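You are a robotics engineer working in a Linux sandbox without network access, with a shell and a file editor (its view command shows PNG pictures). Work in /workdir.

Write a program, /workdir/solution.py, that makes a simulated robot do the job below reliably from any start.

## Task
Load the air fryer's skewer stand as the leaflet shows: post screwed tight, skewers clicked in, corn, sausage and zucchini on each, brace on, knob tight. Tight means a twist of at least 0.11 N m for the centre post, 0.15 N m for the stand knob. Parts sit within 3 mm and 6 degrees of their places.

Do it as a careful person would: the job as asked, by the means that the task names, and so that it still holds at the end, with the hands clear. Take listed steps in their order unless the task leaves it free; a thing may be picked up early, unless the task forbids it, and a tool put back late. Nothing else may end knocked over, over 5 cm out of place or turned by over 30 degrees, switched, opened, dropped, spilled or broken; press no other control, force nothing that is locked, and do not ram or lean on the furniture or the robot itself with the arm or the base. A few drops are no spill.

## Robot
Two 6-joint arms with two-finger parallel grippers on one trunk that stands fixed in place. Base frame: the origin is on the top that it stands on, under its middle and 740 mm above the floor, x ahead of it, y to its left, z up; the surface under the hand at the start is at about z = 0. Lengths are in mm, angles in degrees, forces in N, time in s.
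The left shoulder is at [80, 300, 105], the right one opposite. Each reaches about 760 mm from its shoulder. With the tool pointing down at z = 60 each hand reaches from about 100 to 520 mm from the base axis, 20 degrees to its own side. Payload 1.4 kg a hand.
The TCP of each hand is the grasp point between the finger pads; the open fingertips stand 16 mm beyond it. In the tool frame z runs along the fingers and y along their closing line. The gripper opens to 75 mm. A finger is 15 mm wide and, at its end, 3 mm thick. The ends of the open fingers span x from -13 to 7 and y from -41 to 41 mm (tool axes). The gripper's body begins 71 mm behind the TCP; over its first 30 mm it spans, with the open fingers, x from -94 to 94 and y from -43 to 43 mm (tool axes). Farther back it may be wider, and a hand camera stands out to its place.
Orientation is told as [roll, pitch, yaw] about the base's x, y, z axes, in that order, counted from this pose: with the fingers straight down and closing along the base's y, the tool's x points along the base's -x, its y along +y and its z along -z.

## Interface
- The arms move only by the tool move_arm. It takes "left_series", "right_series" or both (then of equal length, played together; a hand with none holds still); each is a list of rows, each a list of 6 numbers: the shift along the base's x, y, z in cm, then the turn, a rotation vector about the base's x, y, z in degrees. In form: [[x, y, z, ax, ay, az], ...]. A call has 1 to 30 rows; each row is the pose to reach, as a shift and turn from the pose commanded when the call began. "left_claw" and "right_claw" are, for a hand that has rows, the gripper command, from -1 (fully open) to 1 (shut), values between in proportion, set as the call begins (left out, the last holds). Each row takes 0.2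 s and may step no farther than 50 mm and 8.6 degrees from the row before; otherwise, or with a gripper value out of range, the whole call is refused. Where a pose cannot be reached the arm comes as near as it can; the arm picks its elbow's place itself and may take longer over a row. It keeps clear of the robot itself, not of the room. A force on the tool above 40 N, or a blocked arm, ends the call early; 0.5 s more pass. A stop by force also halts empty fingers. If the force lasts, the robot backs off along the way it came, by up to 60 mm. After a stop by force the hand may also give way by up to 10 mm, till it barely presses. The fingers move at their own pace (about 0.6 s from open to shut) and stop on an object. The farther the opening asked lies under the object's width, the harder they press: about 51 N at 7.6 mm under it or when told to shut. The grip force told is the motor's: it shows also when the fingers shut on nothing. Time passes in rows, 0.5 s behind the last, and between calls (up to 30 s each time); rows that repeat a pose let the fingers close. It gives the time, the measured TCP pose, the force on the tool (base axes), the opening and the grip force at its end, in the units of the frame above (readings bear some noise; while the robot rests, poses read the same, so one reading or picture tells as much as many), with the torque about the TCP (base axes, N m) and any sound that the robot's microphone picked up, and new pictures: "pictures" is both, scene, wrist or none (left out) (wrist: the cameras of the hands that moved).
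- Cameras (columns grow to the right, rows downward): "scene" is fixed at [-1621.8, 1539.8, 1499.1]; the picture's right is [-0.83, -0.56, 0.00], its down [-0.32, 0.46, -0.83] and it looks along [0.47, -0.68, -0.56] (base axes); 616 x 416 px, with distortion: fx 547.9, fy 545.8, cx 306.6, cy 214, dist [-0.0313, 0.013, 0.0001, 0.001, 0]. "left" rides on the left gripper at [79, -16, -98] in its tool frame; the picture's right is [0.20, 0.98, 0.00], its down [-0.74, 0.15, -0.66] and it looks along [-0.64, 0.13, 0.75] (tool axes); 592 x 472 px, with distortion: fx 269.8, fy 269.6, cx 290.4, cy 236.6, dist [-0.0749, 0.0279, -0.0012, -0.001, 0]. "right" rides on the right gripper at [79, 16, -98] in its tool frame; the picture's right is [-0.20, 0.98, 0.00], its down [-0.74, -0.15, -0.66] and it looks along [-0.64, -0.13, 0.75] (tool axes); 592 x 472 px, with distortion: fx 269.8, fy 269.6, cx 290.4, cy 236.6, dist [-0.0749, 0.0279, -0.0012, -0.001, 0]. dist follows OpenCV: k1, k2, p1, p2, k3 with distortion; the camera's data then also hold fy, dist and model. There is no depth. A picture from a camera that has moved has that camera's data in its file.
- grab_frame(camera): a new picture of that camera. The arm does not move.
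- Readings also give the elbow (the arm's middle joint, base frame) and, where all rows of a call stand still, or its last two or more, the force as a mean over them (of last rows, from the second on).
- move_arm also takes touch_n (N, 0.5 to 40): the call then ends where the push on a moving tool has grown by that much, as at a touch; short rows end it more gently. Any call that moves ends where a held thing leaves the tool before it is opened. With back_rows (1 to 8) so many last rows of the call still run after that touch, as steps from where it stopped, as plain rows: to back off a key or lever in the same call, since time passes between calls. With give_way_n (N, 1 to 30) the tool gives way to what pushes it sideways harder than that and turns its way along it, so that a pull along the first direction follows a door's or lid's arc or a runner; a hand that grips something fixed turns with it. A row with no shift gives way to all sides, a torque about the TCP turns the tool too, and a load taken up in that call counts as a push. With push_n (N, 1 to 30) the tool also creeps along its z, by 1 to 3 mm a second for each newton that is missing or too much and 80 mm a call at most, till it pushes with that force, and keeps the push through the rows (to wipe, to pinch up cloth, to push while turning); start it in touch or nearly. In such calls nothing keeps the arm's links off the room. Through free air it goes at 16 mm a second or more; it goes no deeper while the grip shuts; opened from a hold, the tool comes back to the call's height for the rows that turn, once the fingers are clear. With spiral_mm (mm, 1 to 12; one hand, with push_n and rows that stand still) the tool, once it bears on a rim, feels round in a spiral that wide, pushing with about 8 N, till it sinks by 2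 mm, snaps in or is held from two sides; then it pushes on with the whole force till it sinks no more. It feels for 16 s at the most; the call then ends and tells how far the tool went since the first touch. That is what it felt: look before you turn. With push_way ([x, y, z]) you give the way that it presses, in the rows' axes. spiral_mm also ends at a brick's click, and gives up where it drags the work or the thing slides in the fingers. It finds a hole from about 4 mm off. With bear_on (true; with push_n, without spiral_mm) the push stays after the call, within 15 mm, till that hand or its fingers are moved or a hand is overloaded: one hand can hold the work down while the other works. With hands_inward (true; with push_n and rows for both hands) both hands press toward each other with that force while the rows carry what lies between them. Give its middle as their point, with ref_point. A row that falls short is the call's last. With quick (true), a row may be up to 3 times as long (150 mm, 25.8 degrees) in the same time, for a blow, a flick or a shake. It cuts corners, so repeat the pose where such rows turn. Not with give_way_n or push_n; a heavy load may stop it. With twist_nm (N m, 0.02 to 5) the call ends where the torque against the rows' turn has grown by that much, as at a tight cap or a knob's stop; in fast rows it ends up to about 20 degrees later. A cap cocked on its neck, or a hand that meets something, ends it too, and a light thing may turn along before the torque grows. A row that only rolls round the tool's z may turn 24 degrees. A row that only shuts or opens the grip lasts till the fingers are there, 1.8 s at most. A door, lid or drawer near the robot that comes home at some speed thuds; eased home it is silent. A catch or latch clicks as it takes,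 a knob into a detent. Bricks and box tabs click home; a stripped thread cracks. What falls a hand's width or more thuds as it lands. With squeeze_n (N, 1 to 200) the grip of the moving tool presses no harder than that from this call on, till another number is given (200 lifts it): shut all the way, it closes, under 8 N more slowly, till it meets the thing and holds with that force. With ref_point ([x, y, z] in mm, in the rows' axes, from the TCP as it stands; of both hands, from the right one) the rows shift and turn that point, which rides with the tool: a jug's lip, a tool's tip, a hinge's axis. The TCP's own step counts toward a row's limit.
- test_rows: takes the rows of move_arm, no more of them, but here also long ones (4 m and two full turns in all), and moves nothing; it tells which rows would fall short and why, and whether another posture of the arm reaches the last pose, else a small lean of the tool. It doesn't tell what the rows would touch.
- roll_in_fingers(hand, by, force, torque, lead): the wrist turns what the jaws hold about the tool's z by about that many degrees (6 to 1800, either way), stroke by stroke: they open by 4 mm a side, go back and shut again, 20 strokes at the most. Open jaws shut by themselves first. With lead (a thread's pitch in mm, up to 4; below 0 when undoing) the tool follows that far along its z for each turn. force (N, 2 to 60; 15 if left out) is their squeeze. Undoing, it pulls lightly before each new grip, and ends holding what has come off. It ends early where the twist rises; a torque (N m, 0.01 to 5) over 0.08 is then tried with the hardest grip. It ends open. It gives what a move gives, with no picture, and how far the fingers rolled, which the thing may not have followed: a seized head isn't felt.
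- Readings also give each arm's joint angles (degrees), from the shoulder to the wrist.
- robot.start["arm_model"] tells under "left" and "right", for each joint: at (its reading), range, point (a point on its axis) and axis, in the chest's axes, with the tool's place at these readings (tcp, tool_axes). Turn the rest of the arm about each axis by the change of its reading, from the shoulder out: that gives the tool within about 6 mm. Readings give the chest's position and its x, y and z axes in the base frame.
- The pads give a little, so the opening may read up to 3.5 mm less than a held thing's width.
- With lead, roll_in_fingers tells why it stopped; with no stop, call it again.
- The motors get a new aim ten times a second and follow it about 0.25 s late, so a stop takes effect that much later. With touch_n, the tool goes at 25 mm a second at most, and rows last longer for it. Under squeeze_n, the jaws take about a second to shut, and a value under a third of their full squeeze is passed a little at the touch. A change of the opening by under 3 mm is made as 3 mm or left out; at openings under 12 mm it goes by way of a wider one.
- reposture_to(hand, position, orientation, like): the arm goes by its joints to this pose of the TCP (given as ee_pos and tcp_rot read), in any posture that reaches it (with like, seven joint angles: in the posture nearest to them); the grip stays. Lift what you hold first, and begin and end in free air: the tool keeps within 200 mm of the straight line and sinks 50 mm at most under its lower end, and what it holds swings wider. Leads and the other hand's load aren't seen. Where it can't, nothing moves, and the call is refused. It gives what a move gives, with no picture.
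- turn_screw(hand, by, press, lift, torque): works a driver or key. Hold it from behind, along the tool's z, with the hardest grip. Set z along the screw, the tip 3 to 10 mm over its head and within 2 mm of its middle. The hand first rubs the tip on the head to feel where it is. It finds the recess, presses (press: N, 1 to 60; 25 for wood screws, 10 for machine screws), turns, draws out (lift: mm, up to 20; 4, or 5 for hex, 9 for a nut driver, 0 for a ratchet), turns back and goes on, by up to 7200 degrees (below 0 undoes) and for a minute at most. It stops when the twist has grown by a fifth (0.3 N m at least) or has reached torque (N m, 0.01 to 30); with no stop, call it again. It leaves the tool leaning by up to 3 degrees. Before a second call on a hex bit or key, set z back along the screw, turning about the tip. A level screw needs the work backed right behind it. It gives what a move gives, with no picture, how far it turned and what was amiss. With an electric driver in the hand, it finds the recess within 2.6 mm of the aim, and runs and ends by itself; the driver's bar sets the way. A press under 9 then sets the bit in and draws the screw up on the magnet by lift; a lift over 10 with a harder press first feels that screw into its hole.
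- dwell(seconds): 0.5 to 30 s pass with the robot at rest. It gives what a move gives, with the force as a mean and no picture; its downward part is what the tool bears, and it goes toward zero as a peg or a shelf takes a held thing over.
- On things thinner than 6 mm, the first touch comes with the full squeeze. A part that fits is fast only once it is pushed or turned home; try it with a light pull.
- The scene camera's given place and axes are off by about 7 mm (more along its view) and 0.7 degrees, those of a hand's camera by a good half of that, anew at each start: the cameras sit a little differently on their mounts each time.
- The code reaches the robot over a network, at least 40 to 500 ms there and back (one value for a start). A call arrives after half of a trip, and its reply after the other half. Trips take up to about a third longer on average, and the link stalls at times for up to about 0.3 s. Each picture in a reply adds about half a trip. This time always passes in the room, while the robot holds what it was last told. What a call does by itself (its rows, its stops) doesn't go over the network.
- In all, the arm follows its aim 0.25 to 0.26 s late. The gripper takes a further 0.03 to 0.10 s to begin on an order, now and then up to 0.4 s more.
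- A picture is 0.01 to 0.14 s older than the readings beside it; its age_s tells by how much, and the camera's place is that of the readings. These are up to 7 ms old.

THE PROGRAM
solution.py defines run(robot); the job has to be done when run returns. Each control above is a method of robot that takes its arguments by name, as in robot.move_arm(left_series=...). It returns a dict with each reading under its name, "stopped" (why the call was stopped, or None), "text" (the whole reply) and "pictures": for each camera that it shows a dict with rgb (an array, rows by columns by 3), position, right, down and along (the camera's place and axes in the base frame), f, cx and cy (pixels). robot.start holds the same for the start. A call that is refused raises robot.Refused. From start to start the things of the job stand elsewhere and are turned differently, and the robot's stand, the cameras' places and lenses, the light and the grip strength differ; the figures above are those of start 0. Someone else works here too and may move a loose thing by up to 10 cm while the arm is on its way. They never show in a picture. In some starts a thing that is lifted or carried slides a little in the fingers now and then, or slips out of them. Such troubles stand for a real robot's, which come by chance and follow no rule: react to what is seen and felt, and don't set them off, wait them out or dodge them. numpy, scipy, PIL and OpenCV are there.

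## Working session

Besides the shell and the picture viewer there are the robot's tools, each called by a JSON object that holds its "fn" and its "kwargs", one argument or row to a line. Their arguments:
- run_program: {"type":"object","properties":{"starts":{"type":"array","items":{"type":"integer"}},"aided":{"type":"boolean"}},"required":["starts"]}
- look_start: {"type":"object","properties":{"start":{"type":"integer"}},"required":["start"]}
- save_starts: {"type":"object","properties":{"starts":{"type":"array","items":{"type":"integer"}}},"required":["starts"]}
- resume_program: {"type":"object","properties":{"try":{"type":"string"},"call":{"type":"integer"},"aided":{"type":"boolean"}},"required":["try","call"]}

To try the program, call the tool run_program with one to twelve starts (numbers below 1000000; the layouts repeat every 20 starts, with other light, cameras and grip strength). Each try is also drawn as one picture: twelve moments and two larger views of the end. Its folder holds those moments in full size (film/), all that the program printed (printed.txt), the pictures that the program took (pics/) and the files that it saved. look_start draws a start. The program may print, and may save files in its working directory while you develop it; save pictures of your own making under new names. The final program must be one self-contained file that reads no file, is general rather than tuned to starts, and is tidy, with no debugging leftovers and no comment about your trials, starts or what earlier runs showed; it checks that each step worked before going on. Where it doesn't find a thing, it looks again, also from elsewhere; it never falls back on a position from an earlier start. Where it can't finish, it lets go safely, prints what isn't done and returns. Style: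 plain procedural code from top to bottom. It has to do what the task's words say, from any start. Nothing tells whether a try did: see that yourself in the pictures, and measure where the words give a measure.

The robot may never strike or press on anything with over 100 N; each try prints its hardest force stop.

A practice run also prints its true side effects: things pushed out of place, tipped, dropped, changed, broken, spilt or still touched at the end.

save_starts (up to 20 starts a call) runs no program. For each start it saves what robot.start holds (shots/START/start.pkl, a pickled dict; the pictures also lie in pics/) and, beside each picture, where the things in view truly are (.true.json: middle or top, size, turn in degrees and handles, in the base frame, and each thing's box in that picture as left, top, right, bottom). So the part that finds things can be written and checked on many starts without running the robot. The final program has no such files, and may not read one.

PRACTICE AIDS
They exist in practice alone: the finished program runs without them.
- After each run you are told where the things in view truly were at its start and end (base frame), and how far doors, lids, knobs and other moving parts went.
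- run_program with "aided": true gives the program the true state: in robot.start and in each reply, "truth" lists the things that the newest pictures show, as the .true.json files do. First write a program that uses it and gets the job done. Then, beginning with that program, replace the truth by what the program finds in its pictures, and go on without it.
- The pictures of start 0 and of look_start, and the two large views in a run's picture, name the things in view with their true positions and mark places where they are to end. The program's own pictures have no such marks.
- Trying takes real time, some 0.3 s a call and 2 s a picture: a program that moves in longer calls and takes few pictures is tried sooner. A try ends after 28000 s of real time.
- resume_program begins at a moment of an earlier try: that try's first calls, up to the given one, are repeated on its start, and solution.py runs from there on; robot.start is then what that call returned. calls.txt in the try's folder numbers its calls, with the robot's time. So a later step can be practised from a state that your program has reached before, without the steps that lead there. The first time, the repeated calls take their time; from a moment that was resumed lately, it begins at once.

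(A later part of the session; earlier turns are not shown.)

```bash
cd /workdir && cat src/70_mount.py src/90_run.py; cat dev/hook.py dev/f1.py dev/f3.py dev/lib.py dev/L
```

```text
# ---------------------------------------------------------------- seating things

def lower(arm, seat, start, end, pace):
    """Lets the held thing down over its seat; gives the height that it came to."""
    glide(arm, holding_at(arm, seat, start), holding_at(arm, seat, end), pace)
    return offset_from(arm, seat)[2]


def enter(arm, seat):
    """Lowers the held thing into its hole or on to its pin, trying round about if it lands on the rim.

    Gives the seat, shifted to where the thing went in.
    """
    entry, drift = PARTS[arm.held.kind].entry, np.zeros(3)
    for attempt in range(8):
        beside = shifted(seat, -drift if attempt < 2 else 2.8 * ring(6)[attempt - 2])
        aim(arm, beside)
        settle(arm, holding_at(arm, beside, entry + 2))
        height = lower(arm, beside, entry + 2, entry - 9, 0.7)
        if entry - 3.5 < height < entry - 1:
            height = lower(arm, beside, entry - 9, entry - 12, 0.25)
        log("enter", offset_from(arm, seat), state(arm))
        if height < entry - 3.2 and holds(arm):
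            return beside
        drift = ((tool_pose(arm) - holding_at(arm, beside, 0))[:3, 3] * [0.7, 0.7, 0]).clip(-2, 2)
        lower(arm, beside, entry - 9, entry + 6, 2)
    raise Setback(f"the {arm.held.kind} did not go in")


def click(arm, seat):
    """Presses the skewer straight down, harder and harder, until it snaps in."""
    for force in (6, 11, 16, 20, 24, 28, 32):
        resting = posture_for(arm, holding_at(arm, seat, offset_from(arm, seat)[2]))
        pressing = resting + deflection(arm, resting, -force * UP, (job.dish.pose @ seat)[:3, 3])
        moved = play(arm, wiggled(np.linspace(commanded(arm), pressing, 5)[1:], 2.3, 2.0) + [pressing])
        log("push", force, offset_from(arm, seat), state(arm))
        if "snap" in job.heard or not moved:
            break
    play(arm, list(np.linspace(commanded(arm), resting, 4)[1:]) + fading(resting, 4))
    expect("snap" in job.heard, "the skewer did not click in")


def twist(arm):
    """The torque against a clockwise turn; the joints' friction adds up to 0.16 N m to it."""
    return job.reply[arm.side + "_ft_torque"][2]


def swing(arm, seat, start, end, height, pace):
    """Postures that turn the hand about the seat's axis from one heading to another."""
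    headings = np.linspace(start, end, 2 + int(abs(end - start) / pace))[1:]
    return [posture_for(arm, holding_at(arm, seat, height, heading)) for heading in headings]


def tighten(arm, seat, height, last):
    """Turns on in small steps; true once the twist stays well above what is asked."""
    heading, twists = offset_from(arm, seat)[5], [0.0]
    for heading in np.arange(heading - 3, max(heading - 40, last), -2.0):
        play(arm, swing(arm, seat, heading, heading, height - 6, 2))
        twists.append(twist(arm) - TIGHT[arm.held.kind])
        log("more", round(twist(arm), 2), offset_from(arm, seat), state(arm))
        if min(twists[-2:]) > 0.25 or min(twists[-5:]) > 0.18:
            return True
    return False


def screw(arm, seat):
    """Turns the held thing clockwise, stroke by stroke, until it is tight right at the start of a stroke."""
    free = rate_seat(arm, arm.held.kind, seat, arm.grip) > 0
    first = 10.0 * np.argmin([*free[1:10], False])
    last = max(-10.0 * np.argmin([*free[:-15:-1], False]), first - 160)
    expect(first - last > 30, f"there is no room to turn the {arm.held.kind}")
    heading, turned, top = 0.0, 0.0, offset_from(arm, seat)[2]
    log("strokes", first, last)
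    while turned < 9 * 360:
        height = max(top - turned / 360, 0)
        met = not play(arm, swing(arm, seat, heading, last, height - 6, 6), twist_nm=0.12) or twist(arm) > 0.24
        log("turn", met, round(turned), round(twist(arm), 2), offset_from(arm, seat), state(arm))
        tight = met and tighten(arm, seat, height, last)
        turned, heading = turned + max(heading - offset_from(arm, seat)[5], 10), offset_from(arm, seat)[5]
        if tight or heading < last + 30:
            play(arm, swing(arm, seat, heading, heading, height, 6))
            if tight and heading > first - 45:
                return True
            set_opening(arm, PARTS[arm.held.kind].width + 10)
            back = swing(arm, seat, heading, first, height, 7)
            play(arm, back + fading(back[-1], 4))
            set_opening(arm, 0)
            expect(holds(arm), f"the {arm.held.kind} is not between the fingers")
            heading = first
    return False


def fasten(arm, seat):
    """Brings the entered thing home in the way that it needs, and lets go of it."""
    thing = arm.held
    park(other_arm(arm))
    if thing.kind == "skewer":
        click(arm, seat)
    elif thing.kind not in TIGHT:
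        lower(arm, seat, PARTS[thing.kind].entry - 9, 6, 3)
        height = lower(arm, seat, 6, -5, 1.0)
        log("down", offset_from(arm, seat), state(arm))
        expect(height < 9, f"the {thing.kind} does not go all the way down")
    try:
        job.fastened = thing.kind not in TIGHT or screw(arm, seat)
    finally:
        let_go(arm)
        job.things.remove(thing)


def inspect(views, kind, seat):
    """Notes what the pictures show in the seat; true if a thing of that kind is down in it and was fastened."""
    expect(measure_stand(views[0]) > 0.4, "the stand is not where it was")
    views[1:] = map(place_by_stand, views[1:])
    job.things = [thing for thing in job.things if thing not in known(kind) or not in_seat(thing, seat)]
    thing = locate_in_seat(views, kind, seat, job.things)
    share = fit(views, [thing], [1, 1, 2, 0.5, 0.5, 1], others=job.things)
    height, heading = step_between(job.dish.pose @ seat, thing.pose)[[2, 5]]
    note("inspect", views, [thing], share, thing.score, height)
    if share > 0.3 and thing.score > 0.2:
        job.things.append(thing)
        if job.fastened if kind in FASTENED else height < 7 and abs(heading) < 10:
            thing.mounted, thing.pose = True, job.dish.pose @ seat
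    return thing.mounted


def mount(kind, seat):
    """Takes a thing of that kind, or goes on with the one in hand, and fixes it in its seat."""
    job.heard, job.fastened, entered = "", False, False
    arm = next((arm for arm in job.arms if arm.held), None)
    if arm is None:
        arm = take_hold(kind, seat)
        entered = kind in FASTENED and in_seat(arm.held, seat)
        if not entered:
            lift(arm, seat)
    if entered:
        fasten(arm, stepped(seat, [0, 0, 0, 0, 0, offset_from(arm, seat)[5]]))
    else:
        fasten(arm, enter(arm, line_up(arm, seat)))
    expect(inspect([take_view(arm)], kind, seat), f"the {kind} is not home")


# ---------------------------------------------------------------- the job

ATTEMPTS = 7


def wake(robot):
    job.robot, job.reply, job.heard, job.random = robot, robot.start, "", np.random.default_rng(0)
    job.arms = job.left, job.right = make_arm("left"), make_arm("right")
    job.things = [make_thing("unseen", frame())]
    job.fixed = np.vstack([skin(0, 0, 60, 0, 400)] + [skin(*arm.points[0][:2], 45, 0, 130) for arm in job.arms])[::7]
    job.plinths = [grid(40, 100, 0, step=20) + arm.points[0] * [1, 1, 0] for arm in job.arms]
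    for arm in job.arms:
        play(arm, sweep(arm, commanded(arm), commanded(arm) + [0, -30, 10, 0, 0, 0], 20))


def prepare():
    """Calibrates both arms on the dish and finds all things on the table."""
    job.things, dishes = [make_thing("unseen", frame())], []
    for arm in job.arms:
        park(other_arm(arm))
        dishes.append(calibrate(arm))
    job.dish = make_thing("dish", align_arms(dishes))
    job.things.append(job.dish)
    views, dishes = survey(), []
    for arm in job.arms:
        park(other_arm(arm))
        dishes.append(refine_calibration(arm))
    job.dish.pose = align_arms(dishes)
    for view in views:
        place_view(view)
    forget_loose()
    read_table(views)


def draw_out():
    """Takes both hands straight up out of the work, with whatever they still hold."""
    call("dwell", seconds=2)
    for arm in job.arms:
        if arm.held and not holds(arm):
            let_go(arm)
        rise(arm, 140 - tool_pose(arm)[2, 3] + (35 if arm.held else 0))


def get_ready():
    """Prepares for the job, from the beginning again after each setback."""
    for _ in range(4):
        try:
            return prepare()
        except Setback as setback:
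            print(f"getting ready: {setback}")
            draw_out()
    raise Setback("the arms could not be made ready")


def recover(kind, seat, attempt):
    """Draws the hands out of the work and looks afresh; tells whether the seat turns out to be filled."""
    draw_out()
    for arm in job.arms:
        if arm.held and attempt % 3 == 0 and kind not in RACKED:
            put_back(arm)
        arm.sway = 3.0 if attempt > 1 else arm.sway
    for arm in job.arms:
        park(arm)
    free = job.right if job.left.held else job.left
    if other_arm(free).held:
        find_stand(free)
        return False
    forget_loose()
    job.things.append(make_thing("unseen", frame()))
    find_stand(free)
    awaited, views = make_thing(kind, job.dish.pose @ seat), []
    for _ in range(2):
        watch(free, awaited, (middle_of(awaited) - views[0].pose)[:3, 3] if views else UP)
        views.append(take_view(free))
    filled = inspect(views, kind, seat)
    survey(min(25 * (attempt - 1), 75))
    return filled


def carry_out(kind, seat):
    """Mounts one thing, looking afresh and trying again after each setback."""
    for attempt in range(ATTEMPTS):
        try:
            if not (attempt and recover(kind, seat, attempt)):
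                mount(kind, seat)
            return
        except Setback as setback:
            print(f"{kind}: {setback}")
    raise Setback(f"the {kind} could not be mounted")


def stand_back():
    """Sets down whatever is held and takes both hands clear."""
    for arm in job.arms:
        with suppress(Setback):
            if arm.held:
                put_back(arm) if holds(arm) else let_go(arm)
            rise(arm, 140 - tool_pose(arm)[2, 3])
            park(arm)


def run(robot):
    steps = [("post", np.zeros(3))] + [(kind, spoke) for kind in ("skewer", *FOODS) for spoke in SPOKES]
    steps += [("brace", np.zeros(3)), ("knob", np.zeros(3))]
    try:
        wake(robot)
        get_ready()
        while steps:
            kind, place = steps[0]
            carry_out(kind, frame(place + PARTS[kind].seat * UP))
            steps.pop(0)
        print("The skewer stand is loaded.")
    except Setback as setback:
        print(f"Stopped: {setback}. Not mounted: {', '.join(kind for kind, _ in steps)}.")
    stand_back()


# ================================================================ DEV
import pickle, time
np.set_printoptions(linewidth=200, suppress=True, precision=2)
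LOGF = open("log.txt", "w")
VIEWS = []
VIEWF = open("stream.pkl", "wb")
import resource
def mem(): return resource.getrusage(resource.RUSAGE_SELF).ru_maxrss // 1024
def log(*a):
    LOGF.write(f"[{job.reply['clock']:.0f} c{NC[0]}] " + " ".join(map(str, a)) + "\n"); LOGF.flush()
NC = [0]
TAG = [""]
_call = call
def call(control, **k):
    r = _call(control, **k); NC[0] += 1
    extra = {a: b for a, b in r.items() if a not in job.robot.start and "mean force" not in a and "joints allow" not in a and "stops so far" not in a}
    lines = [l for l in r["text"].split("\n") if l.split(":")[0] not in r]
    if r["stopped"] or extra or lines: log("  !!", control, r["stopped"], extra, lines)
    return r
_allowed = allowed
def allowed(arm, postures, *a):
    real = job.robot; said = []
    class R:
        Refused = real.Refused
        def test_rows(s, **k):
            try: r = real.test_rows(**k)
            except real.Refused as e: said.append(str(e)); raise
            said.append(r["text"]); return r
    job.robot = R(); NC[0] += 1
    try: r = _allowed(arm, postures, *a)
    finally: job.robot = real
    if not r: log("  not allowed", len(postures), postures[0], postures[-1], said[0][:260])
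    return r
def take_view(arm):
    r = job.robot.grab_frame(camera=arm.side); NC[0] += 1
    v = make_view(arm, r["pictures"][arm.side], read_angles(arm), opening(arm))
    v.truth = r.get("truth"); job.truth = v.truth
    v.rec = dict(side=arm.side, pic=v.lens, angles=v.angles, width=v.width, truth=v.truth, tag=TAG[0], call=NC[0], offset=arm.offset.copy(), base=arm.base.copy(), mount=arm.mount.copy(),
                 things=[(t.kind, t.pose.copy(), t.mounted, t is arm.held) for t in job.things])
    pickle.dump(v.rec, VIEWF); VIEWF.flush(); VIEWS.append(dict(truth=v.truth))
    return v
def dump():
    pickle.dump(dict(start={k: v for k, v in job.robot.start.items()},  cal={a.side: (a.offset, a.mount, a.base) for a in job.arms}), open("views.pkl", "wb"))
KIND = {"drip dish": "dish", "centre post": "post", "skewer": "skewer", "corn wheel": "corn", "sausage piece": "sausage", "zucchini round": "zucchini", "three-armed brace": "brace", "stand knob": "knob"}
def from_truth(lists):
    out = []
    for T in lists:
        for t in T or []:
            k = KIND.get(t["name"]) or ("leaflet" if "leaflet" in t["name"] else None)
            if k is None or k == "dish": continue
            c = np.array(t["centre"], float); c[2] -= t["size"][2] / 2
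            p = frame(c, turn([0, 0, t["yaw"] + 90]))
            if k == "leaflet": p = stepped(p, [-96, 0, 0, 0, 0, 0])
            out = [o for o in out if not (o.kind == k and np.linalg.norm(o.pose[:3, 3] - p[:3, 3]) < 15)] + [make_thing(k, p)]
    return out
def truth_things():
    L = [job.robot.start["truth"]] + [v["truth"] for v in VIEWS]
    d = [t for T in L for t in T if t["name"] == "drip dish"][0]
    C = frame([0, 0, 0], turn([0, 0, (heading_of(job.dish.pose) - d["yaw"] - 90 + 60) % 120 - 60]))
    C[:2, 3] = job.dish.pose[:2, 3] - (C[:3, :3] @ d["centre"])[:2]
    job.C = C
    out = from_truth(L)
    for t in out:
        if t.kind == "brace": t.pose = stepped(t.pose, [-13, 0, 0, 0, 0, 0])
    for name in ("vegetable board", "skewer board"):
        t = [t for T in L for t in T if t["name"] == name][0]
        out.append(make_thing(name, frame([*t["centre"][:2], 0], turn([0, 0, t["yaw"] + 90]))))
    for t in out: t.pose = C @ t.pose
    return out
def checkpoint(name):
    st = {k: v for k, v in vars(job).items() if k not in ("robot",)}
    pickle.dump((st, job.robot.start, NC[0]), open(f"ck_{name}.pkl", "wb")); log("CHECKPOINT", name, "call", NC[0])
def restore(robot, path):
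    global NUMBERS
    st, start, NC[0] = pickle.load(open(path, "rb"))
    vars(job).update(st); job.reply = dict(job.reply, **robot.start); NUMBERS = counter(100000 + 1000 * NC[0])
    class R:
        def __getattr__(s, k): return start if k == "start" else getattr(robot, k)
    job.robot = R()
def snap(view, things, name, sc=3):
    im = (255 * (view.lens["rgb"][:, :, ::-1] / 255.) ** .7).astype("uint8"); im = cv2.resize(im, None, fx=sc, fy=sc, interpolation=cv2.INTER_CUBIC)
    U = (project(view, outline(view, things, [t for t in job.things if t not in things])[:, :3]) + .5) * sc - .5
    for u in U: cv2.circle(im, tuple(np.round(u * 16).astype(int)), 12, (0, 0, 255), -1, cv2.LINE_AA, 4)
    c = project(view, cloud_of(things).mean(0)) * sc; w = 900 if len(things) > 1 or things[0].kind in ("dish", "brace") else 600
    x, y = int(np.clip(c[0] - w / 2, 0, im.shape[1] - w)), int(np.clip(c[1] - w / 2, 0, im.shape[0] - w))
    cv2.imwrite(f"s{view.rec['call']:04d}_{name.replace(' ', '_')}.jpg", cv2.resize(im[y:y + w, x:x + w], (600, 600), interpolation=cv2.INTER_AREA))
def true_of(thing):
    T = [t for t in job.truth or [] if KIND.get(t["name"]) == thing.kind]
    if not T or not hasattr(job, "C"): return ""
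    c = carry(inverse(job.C), cloud_of([thing]).mean(0)); t = min(T, key=lambda t: np.linalg.norm(t["centre"] - c))
    return f"| true {carry(job.C, t['centre']).round()} z {t['foot_top_z'][0]} tilt {t['tilt']} yaw {t['yaw']}"
def set_C():
    D = [t for v in VIEWS for t in v["truth"] or [] if t["name"] == "drip dish"]
    if D:
        d = D[-1]; C = frame([0, 0, 0], turn([0, 0, (heading_of(job.dish.pose) - d["yaw"] - 90 + 60) % 120 - 60]))
        C[:2, 3] = job.dish.pose[:2, 3] - (C[:3, :3] @ d["centre"])[:2]; job.C = C
def note(name, views, things, *a):
    if name == "survey":
        set_C(); job.truth = [t for v in views for t in v.truth or []]
        for t in things:
            if not t.mounted: log("  SURVEY", t.kind, round(float(t.score), 2), t.pose[:3, 3], f"lean {lean(t.pose):.0f}", true_of(t))
        return
    log(name, things[0].kind, *[round(float(x), 2) for x in a], things[0].pose[:3, 3], f"lean {lean(things[0].pose):.1f} h {heading_of(things[0].pose):.1f}", true_of(things[0]))
    for v in views if isinstance(views, list) else [views]: snap(v, things, name)
def state(arm, ref=None):
    r = job.reply; s = arm.side; t = tool_pose(arm)
    out = f"dq {commanded(arm) - read_angles(arm)} F {r[s + '_wrist_force']} T {r[s + '_ft_torque']} w {r[s + '_gripper_width']} g {r[s + '_gripper_force']}"
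    if ref is not None and arm.grip is not None: out = f"part {step_between(ref, t @ arm.grip)} " + out
    return out
def jtorque(arm):
    q = read_angles(arm); ch = links(arm, q); tcp = forward(arm, q)[:3, 3]
    F = np.array(job.reply[arm.side + "_wrist_force"]); T = np.array(job.reply[arm.side + "_ft_torque"])
    return np.array([-(l[:3, :3] @ ax) @ (cross(tcp - carry(l, o), F) / 1000 + T) for l, ax, o in zip(ch, arm.axes, arm.points)])

T0 = time.time()
_mount, _recover, _run, _print = mount, recover, run, print
def print(*a): _print(f"[{job.reply['clock']:.0f} c{NC[0]}]", *a); log("PRINT", *a)
def mount(kind, seat):
    checkpoint(f"{NC[0]:04d}_mount_{kind}"); log("real", round(time.time() - T0), "mem", mem()); _mount(kind, seat)
def recover(kind, seat, attempt):
    job.pending = (kind, seat, attempt); checkpoint(f"{NC[0]:04d}_recover_{kind}"); return _recover(kind, seat, attempt)
def run(robot):
    try: _run(robot)
    except Exception:
        import traceback; log(traceback.format_exc()); _print("EXC", traceback.format_exc()[-400:])
    finally: dump(); log("real", round(time.time() - T0))
DROP = dict(phase=None, seen=set())
DR = np.random.default_rng(int(time.time() * 1000) % 2 ** 31)
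CHANCE = dict(post=0, skewer=0, corn=0.35, sausage=0.35, zucchini=0.35, brace=0.6, knob=0.6)
ATTEMPTS = 4
def drop(arm, phase):
    if DROP["phase"] == phase:
        DROP["phase"] = None
        log("DROP", arm.held.kind, phase, (tool_pose(arm) @ arm.grip)[:3, 3], "dish", job.dish.pose[:3, 3])
        set_opening(arm, PARTS[arm.held.kind].width + 10); set_opening(arm, 0, PARTS[arm.held.kind].squeeze)
        raise Setback(f"INJECTED drop at {phase}")
_carry_out, _lift, _travel, _aim, _note = carry_out, lift, travel, aim, note
def carry_out(kind, seat):
    DROP["phase"] = DR.choice(["lift", "carry", "carry", "hover", "hover", "aimed"]) if DR.random() < CHANCE[kind] else None
    DROP["kind"] = kind
    try: _carry_out(kind, seat)
    except Setback as e:
        print("GAVE UP", e); stand_back()
        if kind in ("brace", "post", "skewer"): raise
def lift(arm, seat):
    _lift(arm, seat); drop(arm, "lift")
def travel(arm, goal, margin=12, onward=()):
    if arm.held and DROP["phase"] == "carry" and goal is not None:
        p = route(arm, commanded(arm), goal, margin)
        if p: play(arm, p[:max(1, int(len(p) * DR.uniform(0.2, 0.95)))]); drop(arm, "carry")
    return _travel(arm, goal, margin, onward)
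def aim(arm, seat):
    drop(arm, "hover"); _aim(arm, seat); drop(arm, "aimed")
def note(name, views, things, *a):
    _note(name, views, things, *a)
    if name == "survey" and "kind" in DROP:
        T = {tuple(np.round(np.array(t["centre"]) / 4)): t for t in job.truth if KIND.get(t["name"]) == DROP["kind"]}
        for t in T.values(): log("  TRUE", DROP["kind"], carry(job.C, t["centre"]).round(), "dish frame", carry(inverse(job.dish.pose) @ job.C, t["centre"]).round(), "z", t["foot_top_z"], "tilt", t["tilt"])
import sys,pickle,glob,json,time,os
sys.path.insert(0,'/workdir/dev')
from mont import mont
exec(compile(''.join(open(f).read() for f in sorted(glob.glob('/workdir/src/*.py'))),'SRC','exec'))
np.set_printoptions(linewidth=200,suppress=True,precision=2)
def draw(view,things,others=(),sc=2,crop=None,gamma=.7,col=(0,0,255)):
    im=(255*(view.lens['rgb'][:,:,::-1]/255.)**gamma).astype('uint8');im=cv2.resize(im,None,fx=sc,fy=sc,interpolation=cv2.INTER_CUBIC)
    e=outline(view,things,others) if things else np.zeros((0,7))
    U=(project(view,e[:,:3])+.5)*sc-.5
    for u in U: cv2.circle(im,tuple(np.round(u*16).astype(int)),12,col,-1,cv2.LINE_AA,4)
    if crop:
        c=(U.min(0)+U.max(0))/2 if len(U) else np.array([300,200])*sc
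        x=int(np.clip(c[0]-crop[0]/2,0,im.shape[1]-crop[0]));y=int(np.clip(c[1]-crop[1]/2,0,im.shape[0]-crop[1]))
        im=im[y:y+crop[1],x:x+crop[0]]
    return im
def load_views(d):
    D=pickle.load(open(d+'/views.pkl','rb'))
    if 'views' not in D:
        D['views']=[];f=open(d+'/stream.pkl','rb')
        while f.peek(1): D['views'].append(pickle.load(f))
    return D
def load(run):
    D=load_views(f'/workdir/runs/{run}');job.robot=Record(start=D['start']);job.reply=D['start'];job.random=np.random.default_rng(0)
    job.arms=job.left,job.right=make_arm('left'),make_arm('right');V=[]
    for a in job.arms: a.mount0=a.mount.copy();a.offset,a.mount,a.base=(tuple(D['cal'][a.side])+(frame(),))[:3]
    for r in D['views']:
        v=make_view(getattr(job,r['side']),r['pic'],r['angles'],r['width']);v.rec=r;v.tag=r['tag'];V.append(v)
    return V
def truth_dish(V):
    t=[t for v in V for t in v.rec['truth'] or [] if t['name']=='drip dish'][0]
    return frame([*t['centre'][:2],0],turn([0,0,t['yaw']+90]))
def note(*a): pass
def log(*a): print(*a)
def scene(v):
    """restore job.things as at view v"""
    job.things=[]
    for k,p,m,h in v.rec['things']:
        t=make_thing(k,p.copy());t.mounted=m;job.things.append(t)
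        if k=='dish': job.dish=t
        if h: v.arm.held=t
KIND = {"drip dish": "dish", "centre post": "post", "skewer": "skewer", "corn wheel": "corn", "sausage piece": "sausage", "zucchini round": "zucchini", "three-armed brace": "brace", "stand knob": "knob","vegetable board":"vegetable board","skewer board":"skewer board","skewer stand leaflet":"leaflet"}
RUNS={int(d.split('start')[1]):os.path.basename(d) for d in glob.glob('/workdir/runs/01[67]_start*')}
def truths(V):
    """true things (kind, centre in my frame, tilt, yaw)"""
    L=[]
    for T in [job.robot.start['truth']]+[v.rec['truth'] for v in V]:
        for t in T or []:
            if t['name'] in KIND and not any(o['name']==t['name'] and np.linalg.norm(np.array(o['centre'])-t['centre'])<15 for o in L): L.append(t)
    d=[t for t in L if t['name']=='drip dish'][0]
    dish=[p for k,p,m,h in V[-1].rec['things'] if k=='dish'][0]
    C=frame([0,0,0],turn([0,0,(heading_of(dish)-d['yaw']-90+60)%120-60]));C[:2,3]=dish[:2,3]-(C[:3,:3]@d['centre'])[:2]
    job.dish=make_thing('dish',dish);job.things=[job.dish]
    return [Record(kind=KIND[t['name']],centre=carry(C,t['centre']),tilt=t['tilt'],yaw=t['yaw']+90+heading_of(C),low=t['foot_top_z'][0]) for t in L]
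#!/bin/bash
# L rundir from to : condensed log
awk -v a=${2:-0} -v b=${3:-99999} '{c=$2; gsub(/[c\]]/,"",c); if (c+0>=a && c+0<=b) print}' /workdir/runs/$1/log.txt | grep -v -E "found|not allowed|CHECK|stand dish|SURVEY|turn False|more |real " | sed -E 's/dq \[[^]]*\] //; s/T \[[^]]*\]//; s/  +/ /g' | cut -c1-${4:-150}
```

```bash
cd /workdir && ls runs | awk -F_ '{print $1}' | uniq -c | tr '\n' ';'; echo; grep -l "left the tool" runs/*/log.txt; grep -h -B3 -A1 "left the tool" runs/*/log.txt | cut -c1-260 | head -80
```

```text
      1 002;      2 003;      3 004;      1 005;      1 006;      1 007;      1 008;      1 009;      1 010;      1 011;      1 012;      1 013;      1 014;      1 015;     10 016;     10 017;      1 018;      3 019;      3 020;     12 021;      1 022;      1 023;      8 024;      8 025;      8 026;
runs/025_start113/log.txt
runs/025_start117/log.txt
runs/026_start121/log.txt
runs/026_start127/log.txt
[981 c408] held corn 0.61 [286.76  37.97 131.1 ] lean 1.0 h 92.5 | true [288.  36. 139.] z 129.0 tilt 1 yaw -40.0
[981 c408] slid corn [-1.28  0.11  2.67  0.02  0.13 -0.02]
[981 c408] offset [ -1.91  -4.9  100.57  -0.56  -1.07  -0.84] change [ 2.06  4.93 21.5  -0.71  1.07 -0.73]
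[993 c411]   !! move_arm stopped in row 12 (right hand): the held thing left the tool; the commanded pose is now the measured one {'stopped in row 12 (right hand)': 'the held thing left the tool; the commanded pose is now the measured one'} []
[993 c412] own stand dish 0.62 [310.53  -4.54   0.66] lean 0.3 h 3.0 | true [311.  -5.   9.] z 0.0 tilt 0 yaw -85.0
--
[1008 c369] plan right corn 10.5 tilt 20 of 153
[1008 c370] seen corn 0.64 0.47 [262.76 -91.69  10.29] lean 0.0 h -0.0 | true [260. -92.  19.] z 10.0 tilt 0 yaw -84.0
[1019 c374] gripped dq [ 0.03  0.02  0.02 -0.    0.16 -0.01] F [0.6, -0.2, -0.3] T [-0.02, -0.02, -0.02] w 43.5 g 10.1
[1023 c375]   !! move_arm stopped in row 9 (right hand): the held thing left the tool; the commanded pose is now the measured one {'stopped in row 9 (right hand)': 'the held thing left the tool; the commanded pose is now the measured one'} []
[1023 c375] PRINT corn: the corn did not come up
--
[3692 c1661] slid zucchini [-0.3  -0.66 -5.38  1.08  2.38  0.21]
[3692 c1661] offset [ 1.42 -1.82 38.9   0.84  2.13  0.85] change [ 4.94  1.21 -1.5  -0.46 -2.27  0.76]
[3712 c1666] enter [-0.31  0.4  30.12  0.22  0.05  0.01] dq [ 0.02 -0.07  0.26 -0.38 -0.11  0.03] F [0.4, 2.5, 0.7] T [-0.03, -0.02, -0.04] w 39.6 g 7.2
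[3722 c1670]   !! move_arm stopped in row 5 (right hand): the held thing left the tool; the commanded pose is now the measured one {'stopped in row 5 (right hand)': 'the held thing left the tool; the commanded pose is now the measured one'} []
[3727 c1672]   !! move_arm stopped in row 8 (right hand): the held thing left the tool; the commanded pose is now the measured one {'stopped in row 8 (right hand)': 'the held thing left the tool; the commanded pose is now the measured one'} []
[3747 c1681] plan left brace 12.4 tilt 10 of 108
[3747 c1682] seen brace 0.64 0.65 [259.83 375.25   8.66] lean 6.3 h 58.0 | true [248. 375.   9.] z -5.0 tilt 7 yaw 87.0
[3760 c1687] gripped dq [-0.06 -0.12  0.07  0.03 -0.03  0.01] F [-2.0, -1.2, -0.4] T [-0.01, 0.04, 0.02] w 26.3 g 60.3
[3766 c1690]   !! move_arm stopped in row 8 (left hand): the held thing left the tool; the commanded pose is now the measured one {'stopped in row 8 (left hand)': 'the held thing left the tool; the commanded pose is now the measured one'} []
[3797 c1705] side stand dish 0.74 [273.4    3.3   -0.29] lean 0.1 h -1.9 | true [272.   4.   9.] z 0.0 tilt 0 yaw -93.0
--
[2842 c1336] plan left knob 10.5 tilt 20 of 71
[2842 c1337] seen knob 0.75 0.57 [289.24 164.71   9.88] lean 0.1 h 0.0 | true [283. 165.  19.] z 10.0 tilt 0 yaw 87.0
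[2851 c1341] gripped dq [-0.15  0.02  0.06 -0.1  -0.02 -0.01] F [-1.6, 0.6, 0.1] T [0.01, -0.05, -0.02] w 28.1 g 50.3
[2854 c1342]   !! move_arm stopped in row 10 (left hand): the held thing left the tool; the commanded pose is now the measured one {'stopped in row 10 (left hand)': 'the held thing left the tool; the commanded pose is now the measured one'} []
[2887 c1358] side stand dish 0.67 [326.95 -14.06  -0.19] lean 0.2 h -6.3 | true [327. -14.   9.] z 0.0 tilt 0 yaw -98.0
```

```bash
cd /workdir && for d in runs/02[2-6]_*; do awk -v d=$d '/ slid /{s=$0; gsub(/[\[\]]/," ",s); n=split(s,a," "); if (a[5]*a[5]+a[6]*a[6]>25 || a[7]*a[7]>36 || a[8]*a[8]+a[9]*a[9]>64) print d, $0}' $d/log.txt; done | cut -c1-200
```

```text
runs/025_start114 [651 c284] slid skewer [-1.83  5.71 -6.82  0.    0.    0.56]
runs/025_start114 [662 c289] slid skewer [ 1.84 -4.83 -4.96  0.   -0.   -0.02]
runs/025_start119 [1691 c668] slid brace [-4.88  1.31  1.96  2.36  3.17 -0.11]
runs/025_start122 [689 c278] slid skewer [-1.07  1.88 -0.47  9.59  5.71  0.03]
runs/026_start120 [3067 c1444] slid brace [  5.49  -5.12  -3.2    1.03   0.26 -18.31]
runs/026_start121 [3575 c1612] slid zucchini [-3.16  5.07 14.28 -4.5  -9.86 -1.09]
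runs/026_start121 [3588 c1617] slid zucchini [ 4.77 -1.12 -6.1  -0.01 -0.01 -0.01]
runs/026_start121 [3599 c1622] slid zucchini [ 17.12  -8.   -11.71  -8.06 -24.5    0.54]
runs/026_start121 [3681 c1656] slid zucchini [ 1.59  0.27  6.16 -3.05 -8.31 -0.04]
runs/026_start123 [3065 c1185] slid zucchini [ 1.45 -7.14  6.52 -0.15 -0.06 -0.06]
runs/026_start123 [3616 c1415] slid knob [  2.69   0.18 -11.55   0.23  -2.8   -0.01]
runs/026_start124 [632 c286] slid skewer [-5.94  3.02  7.65 -0.   -0.    0.38]
runs/026_start124 [656 c296] slid skewer [ 0.68  0.76 10.03 -0.01  0.01 -0.1 ]
runs/026_start124 [710 c319] slid skewer [-0.54 -0.4  -6.36  0.03  0.02 -0.41]
runs/026_start124 [823 c366] slid skewer [ 2.71 -6.67  3.87 -5.46 -4.01 -0.06]
runs/026_start124 [834 c371] slid skewer [ 1.95 -0.15  7.57  0.06 -0.25 -0.22]
runs/026_start124 [846 c376] slid skewer [ 4.26 -5.13 -4.66 -3.29 -2.77  0.04]
runs/026_start124 [858 c381] slid skewer [-0.35  2.65  1.1  -6.7  -6.12  0.37]
```

```bash
cd /workdir && dev/L 026_start121 3745 99999 200 | head -5; awk '{c=$2; gsub(/[c\]]/,"",c); if (c+0>=1680 && c+0<=1730) print}' runs/026_start121/log.txt | cut -c1-230 | grep -v -E "found|SURVEY"; echo; awk '{c=$2; gsub(/[c\]]/,"",c); if (c+0>=1335 && c+0<=1380) print}' runs/026_start127/log.txt | cut -c1-230| grep -v -E "found|SURVEY"; echo;  awk '{c=$2; gsub(/[c\]]/,"",c); if (c+0>=255 && c+0<=300) print}' runs/026_start124/log.txt | cut -c1-230
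```

```text
[3747 c1681] plan left brace 12.4 tilt 10 of 108
[3747 c1682] seen brace 0.64 0.65 [259.83 375.25   8.66] lean 6.3 h 58.0 | true [248. 375.   9.] z -5.0 tilt 7 yaw 87.0
[3760 c1687] gripped dq [-0.06 -0.12  0.07  0.03 -0.03  0.01] F [-2.0, -1.2, -0.4] T [-0.01, 0.04, 0.02] w 26.3 g 60.3
[3766 c1690]   !! move_arm stopped in row 8 (left hand): the held thing left the tool; the commanded pose is now the measured one {'stopped in row 8 (left hand)': 'the held thing left the tool; the commanded pose is now the measur
[3797 c1705] side stand dish 0.74 [273.4    3.3   -0.29] lean 0.1 h -1.9 | true [272.   4.   9.] z 0.0 tilt 0 yaw -93.0
[3797 c1705] inspect brace 0.32 0.12 0.64 [270.61   3.4   90.14] lean 0.5 h 55.6 | true [357. 265.  23.] z 0.0 tilt 20 yaw 81.0

[2842 c1336] plan left knob 10.5 tilt 20 of 71
[2842 c1337] seen knob 0.75 0.57 [289.24 164.71   9.88] lean 0.1 h 0.0 | true [283. 165.  19.] z 10.0 tilt 0 yaw 87.0
[2851 c1341] gripped dq [-0.15  0.02  0.06 -0.1  -0.02 -0.01] F [-1.6, 0.6, 0.1] T [0.01, -0.05, -0.02] w 28.1 g 50.3
[2854 c1342]   !! move_arm stopped in row 10 (left hand): the held thing left the tool; the commanded pose is now the measured one {'stopped in row 10 (left hand)': 'the held thing left the tool; the commanded pose is now the meas
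[2887 c1358] side stand dish 0.67 [326.95 -14.06  -0.19] lean 0.2 h -6.3 | true [327. -14.   9.] z 0.0 tilt 0 yaw -98.0
[2887 c1358] inspect knob 0.36 0.11 -0.2 [327.65 -14.63 102.9 ] lean 0.5 h -6.3 | true [313. 163.  19.] z 10.0 tilt 0 yaw -76.0

[564 c255] side stand dish 0.88 [316.93  -2.82   1.18] lean 0.7 h -0.2 | true [320.  -2.   9.] z 0.0 tilt 0 yaw -89.0
[564 c255] hold skewer 0.3 0.3 [-0. -0.  0.  0. -0.  0.]
[564 c255] held skewer 0.68 0.3 [371.24  -3.88  23.97] lean 0.1 h -80.1 | true [371.  -5.  72.] z 24.0 tilt 0 yaw -168.0
[564 c255] slid skewer [ 0.01  0.09 -0.1  -0.    0.   -0.01]
[564 c255] offset [ 1.09 -0.92 15.6   0.08 -0.06 -0.15] change [ 0.03  1.43  0.6  -0.02  0.1  -0.15]
[586 c261] enter [ 0.09 -0.09  2.13  0.28  0.15  0.2 ] dq [-0.16  0.08  0.13 -0.17 -0.37 -0.3 ] F [-1.2, 1.6, -0.5] T [-0.02, -0.01, -0.04] w 2.7 g 55.9
[592 c264] push 6 [-0.48 -0.61  0.08 -0.15  0.28 -0.03] dq [-0.03  1.54  1.05 -0.08  0.07 -0.01] F [-0.5, 1.1, 5.1] T [0.01, -0.03, -0.04] w 2.7 g 55.7
[594 c265] push 11 [-1.06 -0.26 -0.79 -0.01  0.15 -0.03] dq [0.04 3.37 1.63 0.06 0.14 0.06] F [-1.6, -0.1, 9.9] T [0.04, -0.03, -0.03] w 2.7 g 55.4
[596 c266]   !! move_arm None {'heard': 'snap'} []
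[596 c266] push 16 [-1.09 -0.1  -2.39  0.06  0.22 -0.02] dq [0.03 4.81 2.45 0.14 0.13 0.03] F [0.2, -0.6, 15.8] T [0.14, -0.01, 0.02] w 2.7 g 56.1
[603 c270] inspect skewer 0.77 0.42 0.09 [371.7   -1.52   7.94] lean 0.3 h -0.0 | true [372.  -3.  56.] z 8.0 tilt 0 yaw -168.0
[611 c273] plan left skewer 13.5 tilt 0 of 238
[611 c274] seen skewer 0.7 0.49 [370.51 200.33  13.07] lean 0.0 h -0.0 | true [371. 198.  61.] z 13.0 tilt 0 yaw -90.0
[619 c278] gripped dq [ 0.02  0.06 -0.02  0.06  0.08 -0.02] F [-0.5, -0.7, -0.6] T [-0.01, 0.0, 0.0] w 2.7 g 55.8
[632 c285] own stand dish 0.75 [318.52  -3.05   0.12] lean 0.2 h -0.1 | true [320.  -2.   9.] z 0.0 tilt 0 yaw -89.0
[632 c286] side stand dish 0.84 [317.78  -2.26   1.48] lean 0.3 h 0.2 | true [320.  -2.   9.] z 0.0 tilt 0 yaw -89.0
[632 c286] hold skewer 0.09 0.08 [ 6.23 -3.84 10.91  0.   -0.   -0.4 ]
[632 c286] held skewer 0.34 0.09 [294.49  41.01  43.44] lean 1.8 h 120.1 | true [298.  58.  48.] z 6.0 tilt 48 yaw 19.0
[632 c286] slid skewer [-5.94  3.02  7.65 -0.   -0.    0.38]
[632 c286] offset [-1.76 -0.99 35.24 -0.65 -1.69  0.14] change [-0.68  2.19 20.49  0.88  1.58  0.14]
[644 c290] own stand dish 0.72 [320.35   1.2   -1.44] lean 0.6 h 0.2 | true [320.  -2.   9.] z 0.0 tilt 0 yaw -89.0
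[644 c291] side stand dish 0.84 [317.93  -2.43   1.16] lean 0.3 h 0.0 | true [320.  -2.   9.] z 0.0 tilt 0 yaw -89.0
[644 c291] hold skewer 0.25 0.17 [  5.3   -4.68 -17.06  -0.01   0.     0.01]
[644 c291] held skewer 0.41 0.25 [290.74  28.28  28.64] lean 2.2 h 119.5 | true [295.  49.  39.] z 8.0 tilt 66 yaw 3.0
[644 c291] slid skewer [-3.08  2.3   0.86  0.01 -0.   -0.09]
[644 c291] offset [-13.38  11.92  21.68   1.52   2.36  -0.69] change [-16.37   2.56   5.41  -0.84  -2.68  -0.68]
[656 c295] own stand dish 0.72 [321.14   3.64  -2.66] lean 1.0 h 0.2 | true [320.  -2.   9.] z 0.0 tilt 0 yaw -89.0
[656 c296] side stand dish 0.84 [318.58  -1.77   0.84] lean 0.2 h -0.1 | true [320.  -2.   9.] z 0.0 tilt 0 yaw -89.0
[656 c296] hold skewer 0.26 0.26 [-3.25  4.98  2.58  0.01 -0.01  0.49]
[656 c296] held skewer 0.34 0.26 [291.96  30.21  36.77] lean 3.0 h 120.0 | true [296.  49.  39.] z 8.0 tilt 67 yaw 2.0
[656 c296] slid skewer [ 0.68  0.76 10.03 -0.01  0.01 -0.1 ]
[656 c296] offset [-13.72  11.57  30.89   2.38   3.23  -0.23] change [-17.06   3.08  14.02  -0.95  -3.9   -0.23]
[668 c300] own stand dish 0.65 [319.37   1.6   -0.11] lean 0.3 h -1.6 | true [320.   1.   9.] z 0.0 tilt 0 yaw -91.0
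```

```bash
cd /workdir && ls runs/026_start124 | head -20; sed -n 1,12p runs/026_start124/calls.txt | cut -c1-200; cat runs/026_start124/printed.txt | cut -c1-200 | head -30
```

```text
calls.txt
film
film.png
log.txt
pics
printed.txt
s0127_seen.jpg
s0138_held.jpg
s0138_own_stand.jpg
s0139_held.jpg
s0139_side_stand.jpg
s0143_held.jpg
s0143_own_stand.jpg
s0144_held.jpg
s0144_side_stand.jpg
s0148_held.jpg
s0148_own_stand.jpg
s0149_held.jpg
s0149_side_stand.jpg
s0233_inspect.jpg
1 2.0 s move_arm
2 4.0 s move_arm
3 4.2 s test_rows
4 6.2 s move_arm
5 7.0 s test_rows
6 12.6 s move_arm
7 12.7 s grab_frame
8 13.1 s test_rows
9 19.8 s move_arm
10 21.6 s move_arm
11 21.6 s grab_frame
12 22.0 s test_rows
skewer: the skewer is not seen in the fingers
skewer: the skewer did not click in
skewer: the skewer did not click in
skewer: the skewer is not seen in the fingers
GAVE UP the skewer could not be mounted
Stopped: the skewer could not be mounted. Not mounted: skewer, skewer, corn, corn, corn, sausage, sausage, sausage, zucchini, zucchini, zucchini, brace, knob.
```

```bash
cd /workdir && dev/L 026_start118 560 1090 190 | grep -v -E "own stand|side stand| hold | slid |offset" | head -70
```

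```text
[1481 c561] plan right sausage 10.4 tilt 20 of 136
[1481 c562] seen sausage 0.54 0.42 [ 281.33 -328.96 10.21] lean 0.0 h -0.0 | true [ 273. -323. 19.] z 10.0 tilt 0 yaw -148.0
[1492 c566] gripped F [0.2, 0.4, -0.3] w 31.6 g 4.1
[1509 c574] held sausage 0.59 0.44 [314.91 61.48 131.78] lean 0.8 h 48.2 | true [315. 63. 140.] z 131.0 tilt 1 yaw -104.0
[1524 c579] held sausage 0.63 0.44 [318.05 64.1 108.4 ] lean 1.0 h 48.0 | true [318. 66. 117.] z 108.0 tilt 1 yaw -105.0
[1553 c586] enter [ 0.92 -0.07 45.97 0.03 0.07 -0.25] F [1.2, 1.2, 1.2] w 31.6 g 3.4
[1566 c590] down [-0.48 -0. -0.8 -0.13 -0.31 -0.18] F [-0.2, -0.1, 0.4] w 31.6 g 3.6
[1572 c593] inspect sausage 0.64 0.43 1.21 [316.1 63.33 50.73] lean 0.2 h -2.0 | true [317. 66. 57.] z 48.0 tilt 0 yaw -105.0
[1625 c623] inspect sausage 0.39 0.0 3.29 [242.84 111.36 51.53] lean 0.4 h -1.1 | true [317. 66. 57.] z 48.0 tilt 0 yaw -105.0
[1737 c673] TRUE sausage [ 142. -335. 9.] dish frame [-116. -403. 6.] z [0.0, 18.0] tilt 0
[1737 c673] TRUE sausage [ 273. -141. 19.] dish frame [ 11. -207. 17.] z [10.0, 28.0] tilt 0
[1737 c673] TRUE sausage [317. 65. 57.] dish frame [51. -0. 56.] z [48.0, 66.0] tilt 0
[1803 c702] inspect sausage 0.43 0.0 3.29 [242.41 111.45 51.28] lean 0.4 h -1.0 | true [317. 65. 57.] z 48.0 tilt 0 yaw -105.0
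[1928 c759] TRUE sausage [ 274. -141. 19.] dish frame [ 11. -207. 17.] z [10.0, 28.0] tilt 0
[1928 c759] TRUE sausage [318. 65. 57.] dish frame [51. -0. 57.] z [48.0, 66.0] tilt 0
[1928 c759] TRUE sausage [ 144. -335. 9.] dish frame [-116. -403. 7.] z [0.0, 18.0] tilt 0
[1954 c764] plan right sausage 10.5 tilt 20 of 132
[1954 c765] seen sausage 0.43 0.47 [ 273.81 -141.72 10.43] lean 0.1 h -0.0 | true [ 274. -141. 19.] z 10.0 tilt 0 yaw 53.0
[1966 c769] gripped F [-0.2, 0.8, -0.1] w 32.8 g 4.0
[1980 c777] held sausage 0.7 0.41 [241.55 108.65 118.26] lean 1.9 h 38.4 | true [243. 108. 125.] z 116.0 tilt 2 yaw 91.0
[1995 c782] held sausage 0.66 0.4 [240.54 112.66 110.53] lean 0.4 h 38.6 | true [241. 113. 119.] z 110.0 tilt 0 yaw 91.0
[2024 c789] enter [ 0.26 -1.66 48.89 -0.04 -0.11 -0.26] F [1.4, 5.2, 2.2] w 32.8 g 3.9
[2036 c793] down [ 0.69 -0.01 0.71 0.23 -0.41 -0.06] F [1.0, 1.7, 1.3] w 32.8 g 3.5
[2042 c796] inspect sausage 0.51 0.37 3.08 [241.59 111.04 51.56] lean 0.1 h -1.7 | true [242. 113. 57.] z 48.0 tilt 0 yaw 90.0
[2093 c826] inspect sausage 0.4 0.0 -5.73 [234.43 18.85 42.53] lean 0.2 h -2.1 | true [242. 113. 57.] z 48.0 tilt 0 yaw 90.0
[2215 c878] TRUE sausage [ 133. -334. 9.] dish frame [-116. -403. 8.] z [0.0, 18.0] tilt 0
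[2215 c878] TRUE sausage [241. 112. 57.] dish frame [-25. 46. 57.] z [48.0, 66.0] tilt 0
[2215 c878] TRUE sausage [315. 63. 57.] dish frame [51. -0. 57.] z [48.0, 66.0] tilt 0
[2269 c907] inspect sausage 0.4 0.0 -3.98 [236.81 23.74 41.86] lean 0.4 h -2.3 | true [315. 63. 57.] z 48.0 tilt 0 yaw -105.0
[2404 c965] TRUE sausage [242. 114. 57.] dish frame [-25. 46. 59.] z [48.0, 66.0] tilt 0
[2404 c965] TRUE sausage [316. 65. 57.] dish frame [51. 0. 59.] z [48.0, 66.0] tilt 0
[2404 c965] TRUE sausage [ 134. -331. 9.] dish frame [-116. -403. 13.] z [0.0, 18.0] tilt 0
[2462 c994] inspect sausage 0.35 0.0 -1.82 [238.69 22.97 46.97] lean 0.3 h -1.1 | true [316. 65. 57.] z 48.0 tilt 0 yaw -105.0
[2609 c1058] TRUE sausage [ 143. -334. 9.] dish frame [-116. -403. 6.] z [0.0, 18.0] tilt 0
[2609 c1058] TRUE sausage [242. 113. 57.] dish frame [-25. 46. 57.] z [48.0, 66.0] tilt 0
[2609 c1058] TRUE sausage [317. 65. 57.] dish frame [51. -0. 56.] z [48.0, 66.0] tilt 0
[2657 c1080] plan right zucchini 10.9 tilt 20 of 265
[2657 c1081] seen zucchini 0.47 0.46 [117.71 -82.09 -0.65] lean 0.1 h 0.0 | true [119. -84. 9.] z 0.0 tilt 0 yaw 177.0
[2672 c1086] gripped F [0.2, -0.7, -0.2] w 37.5 g 3.9
```

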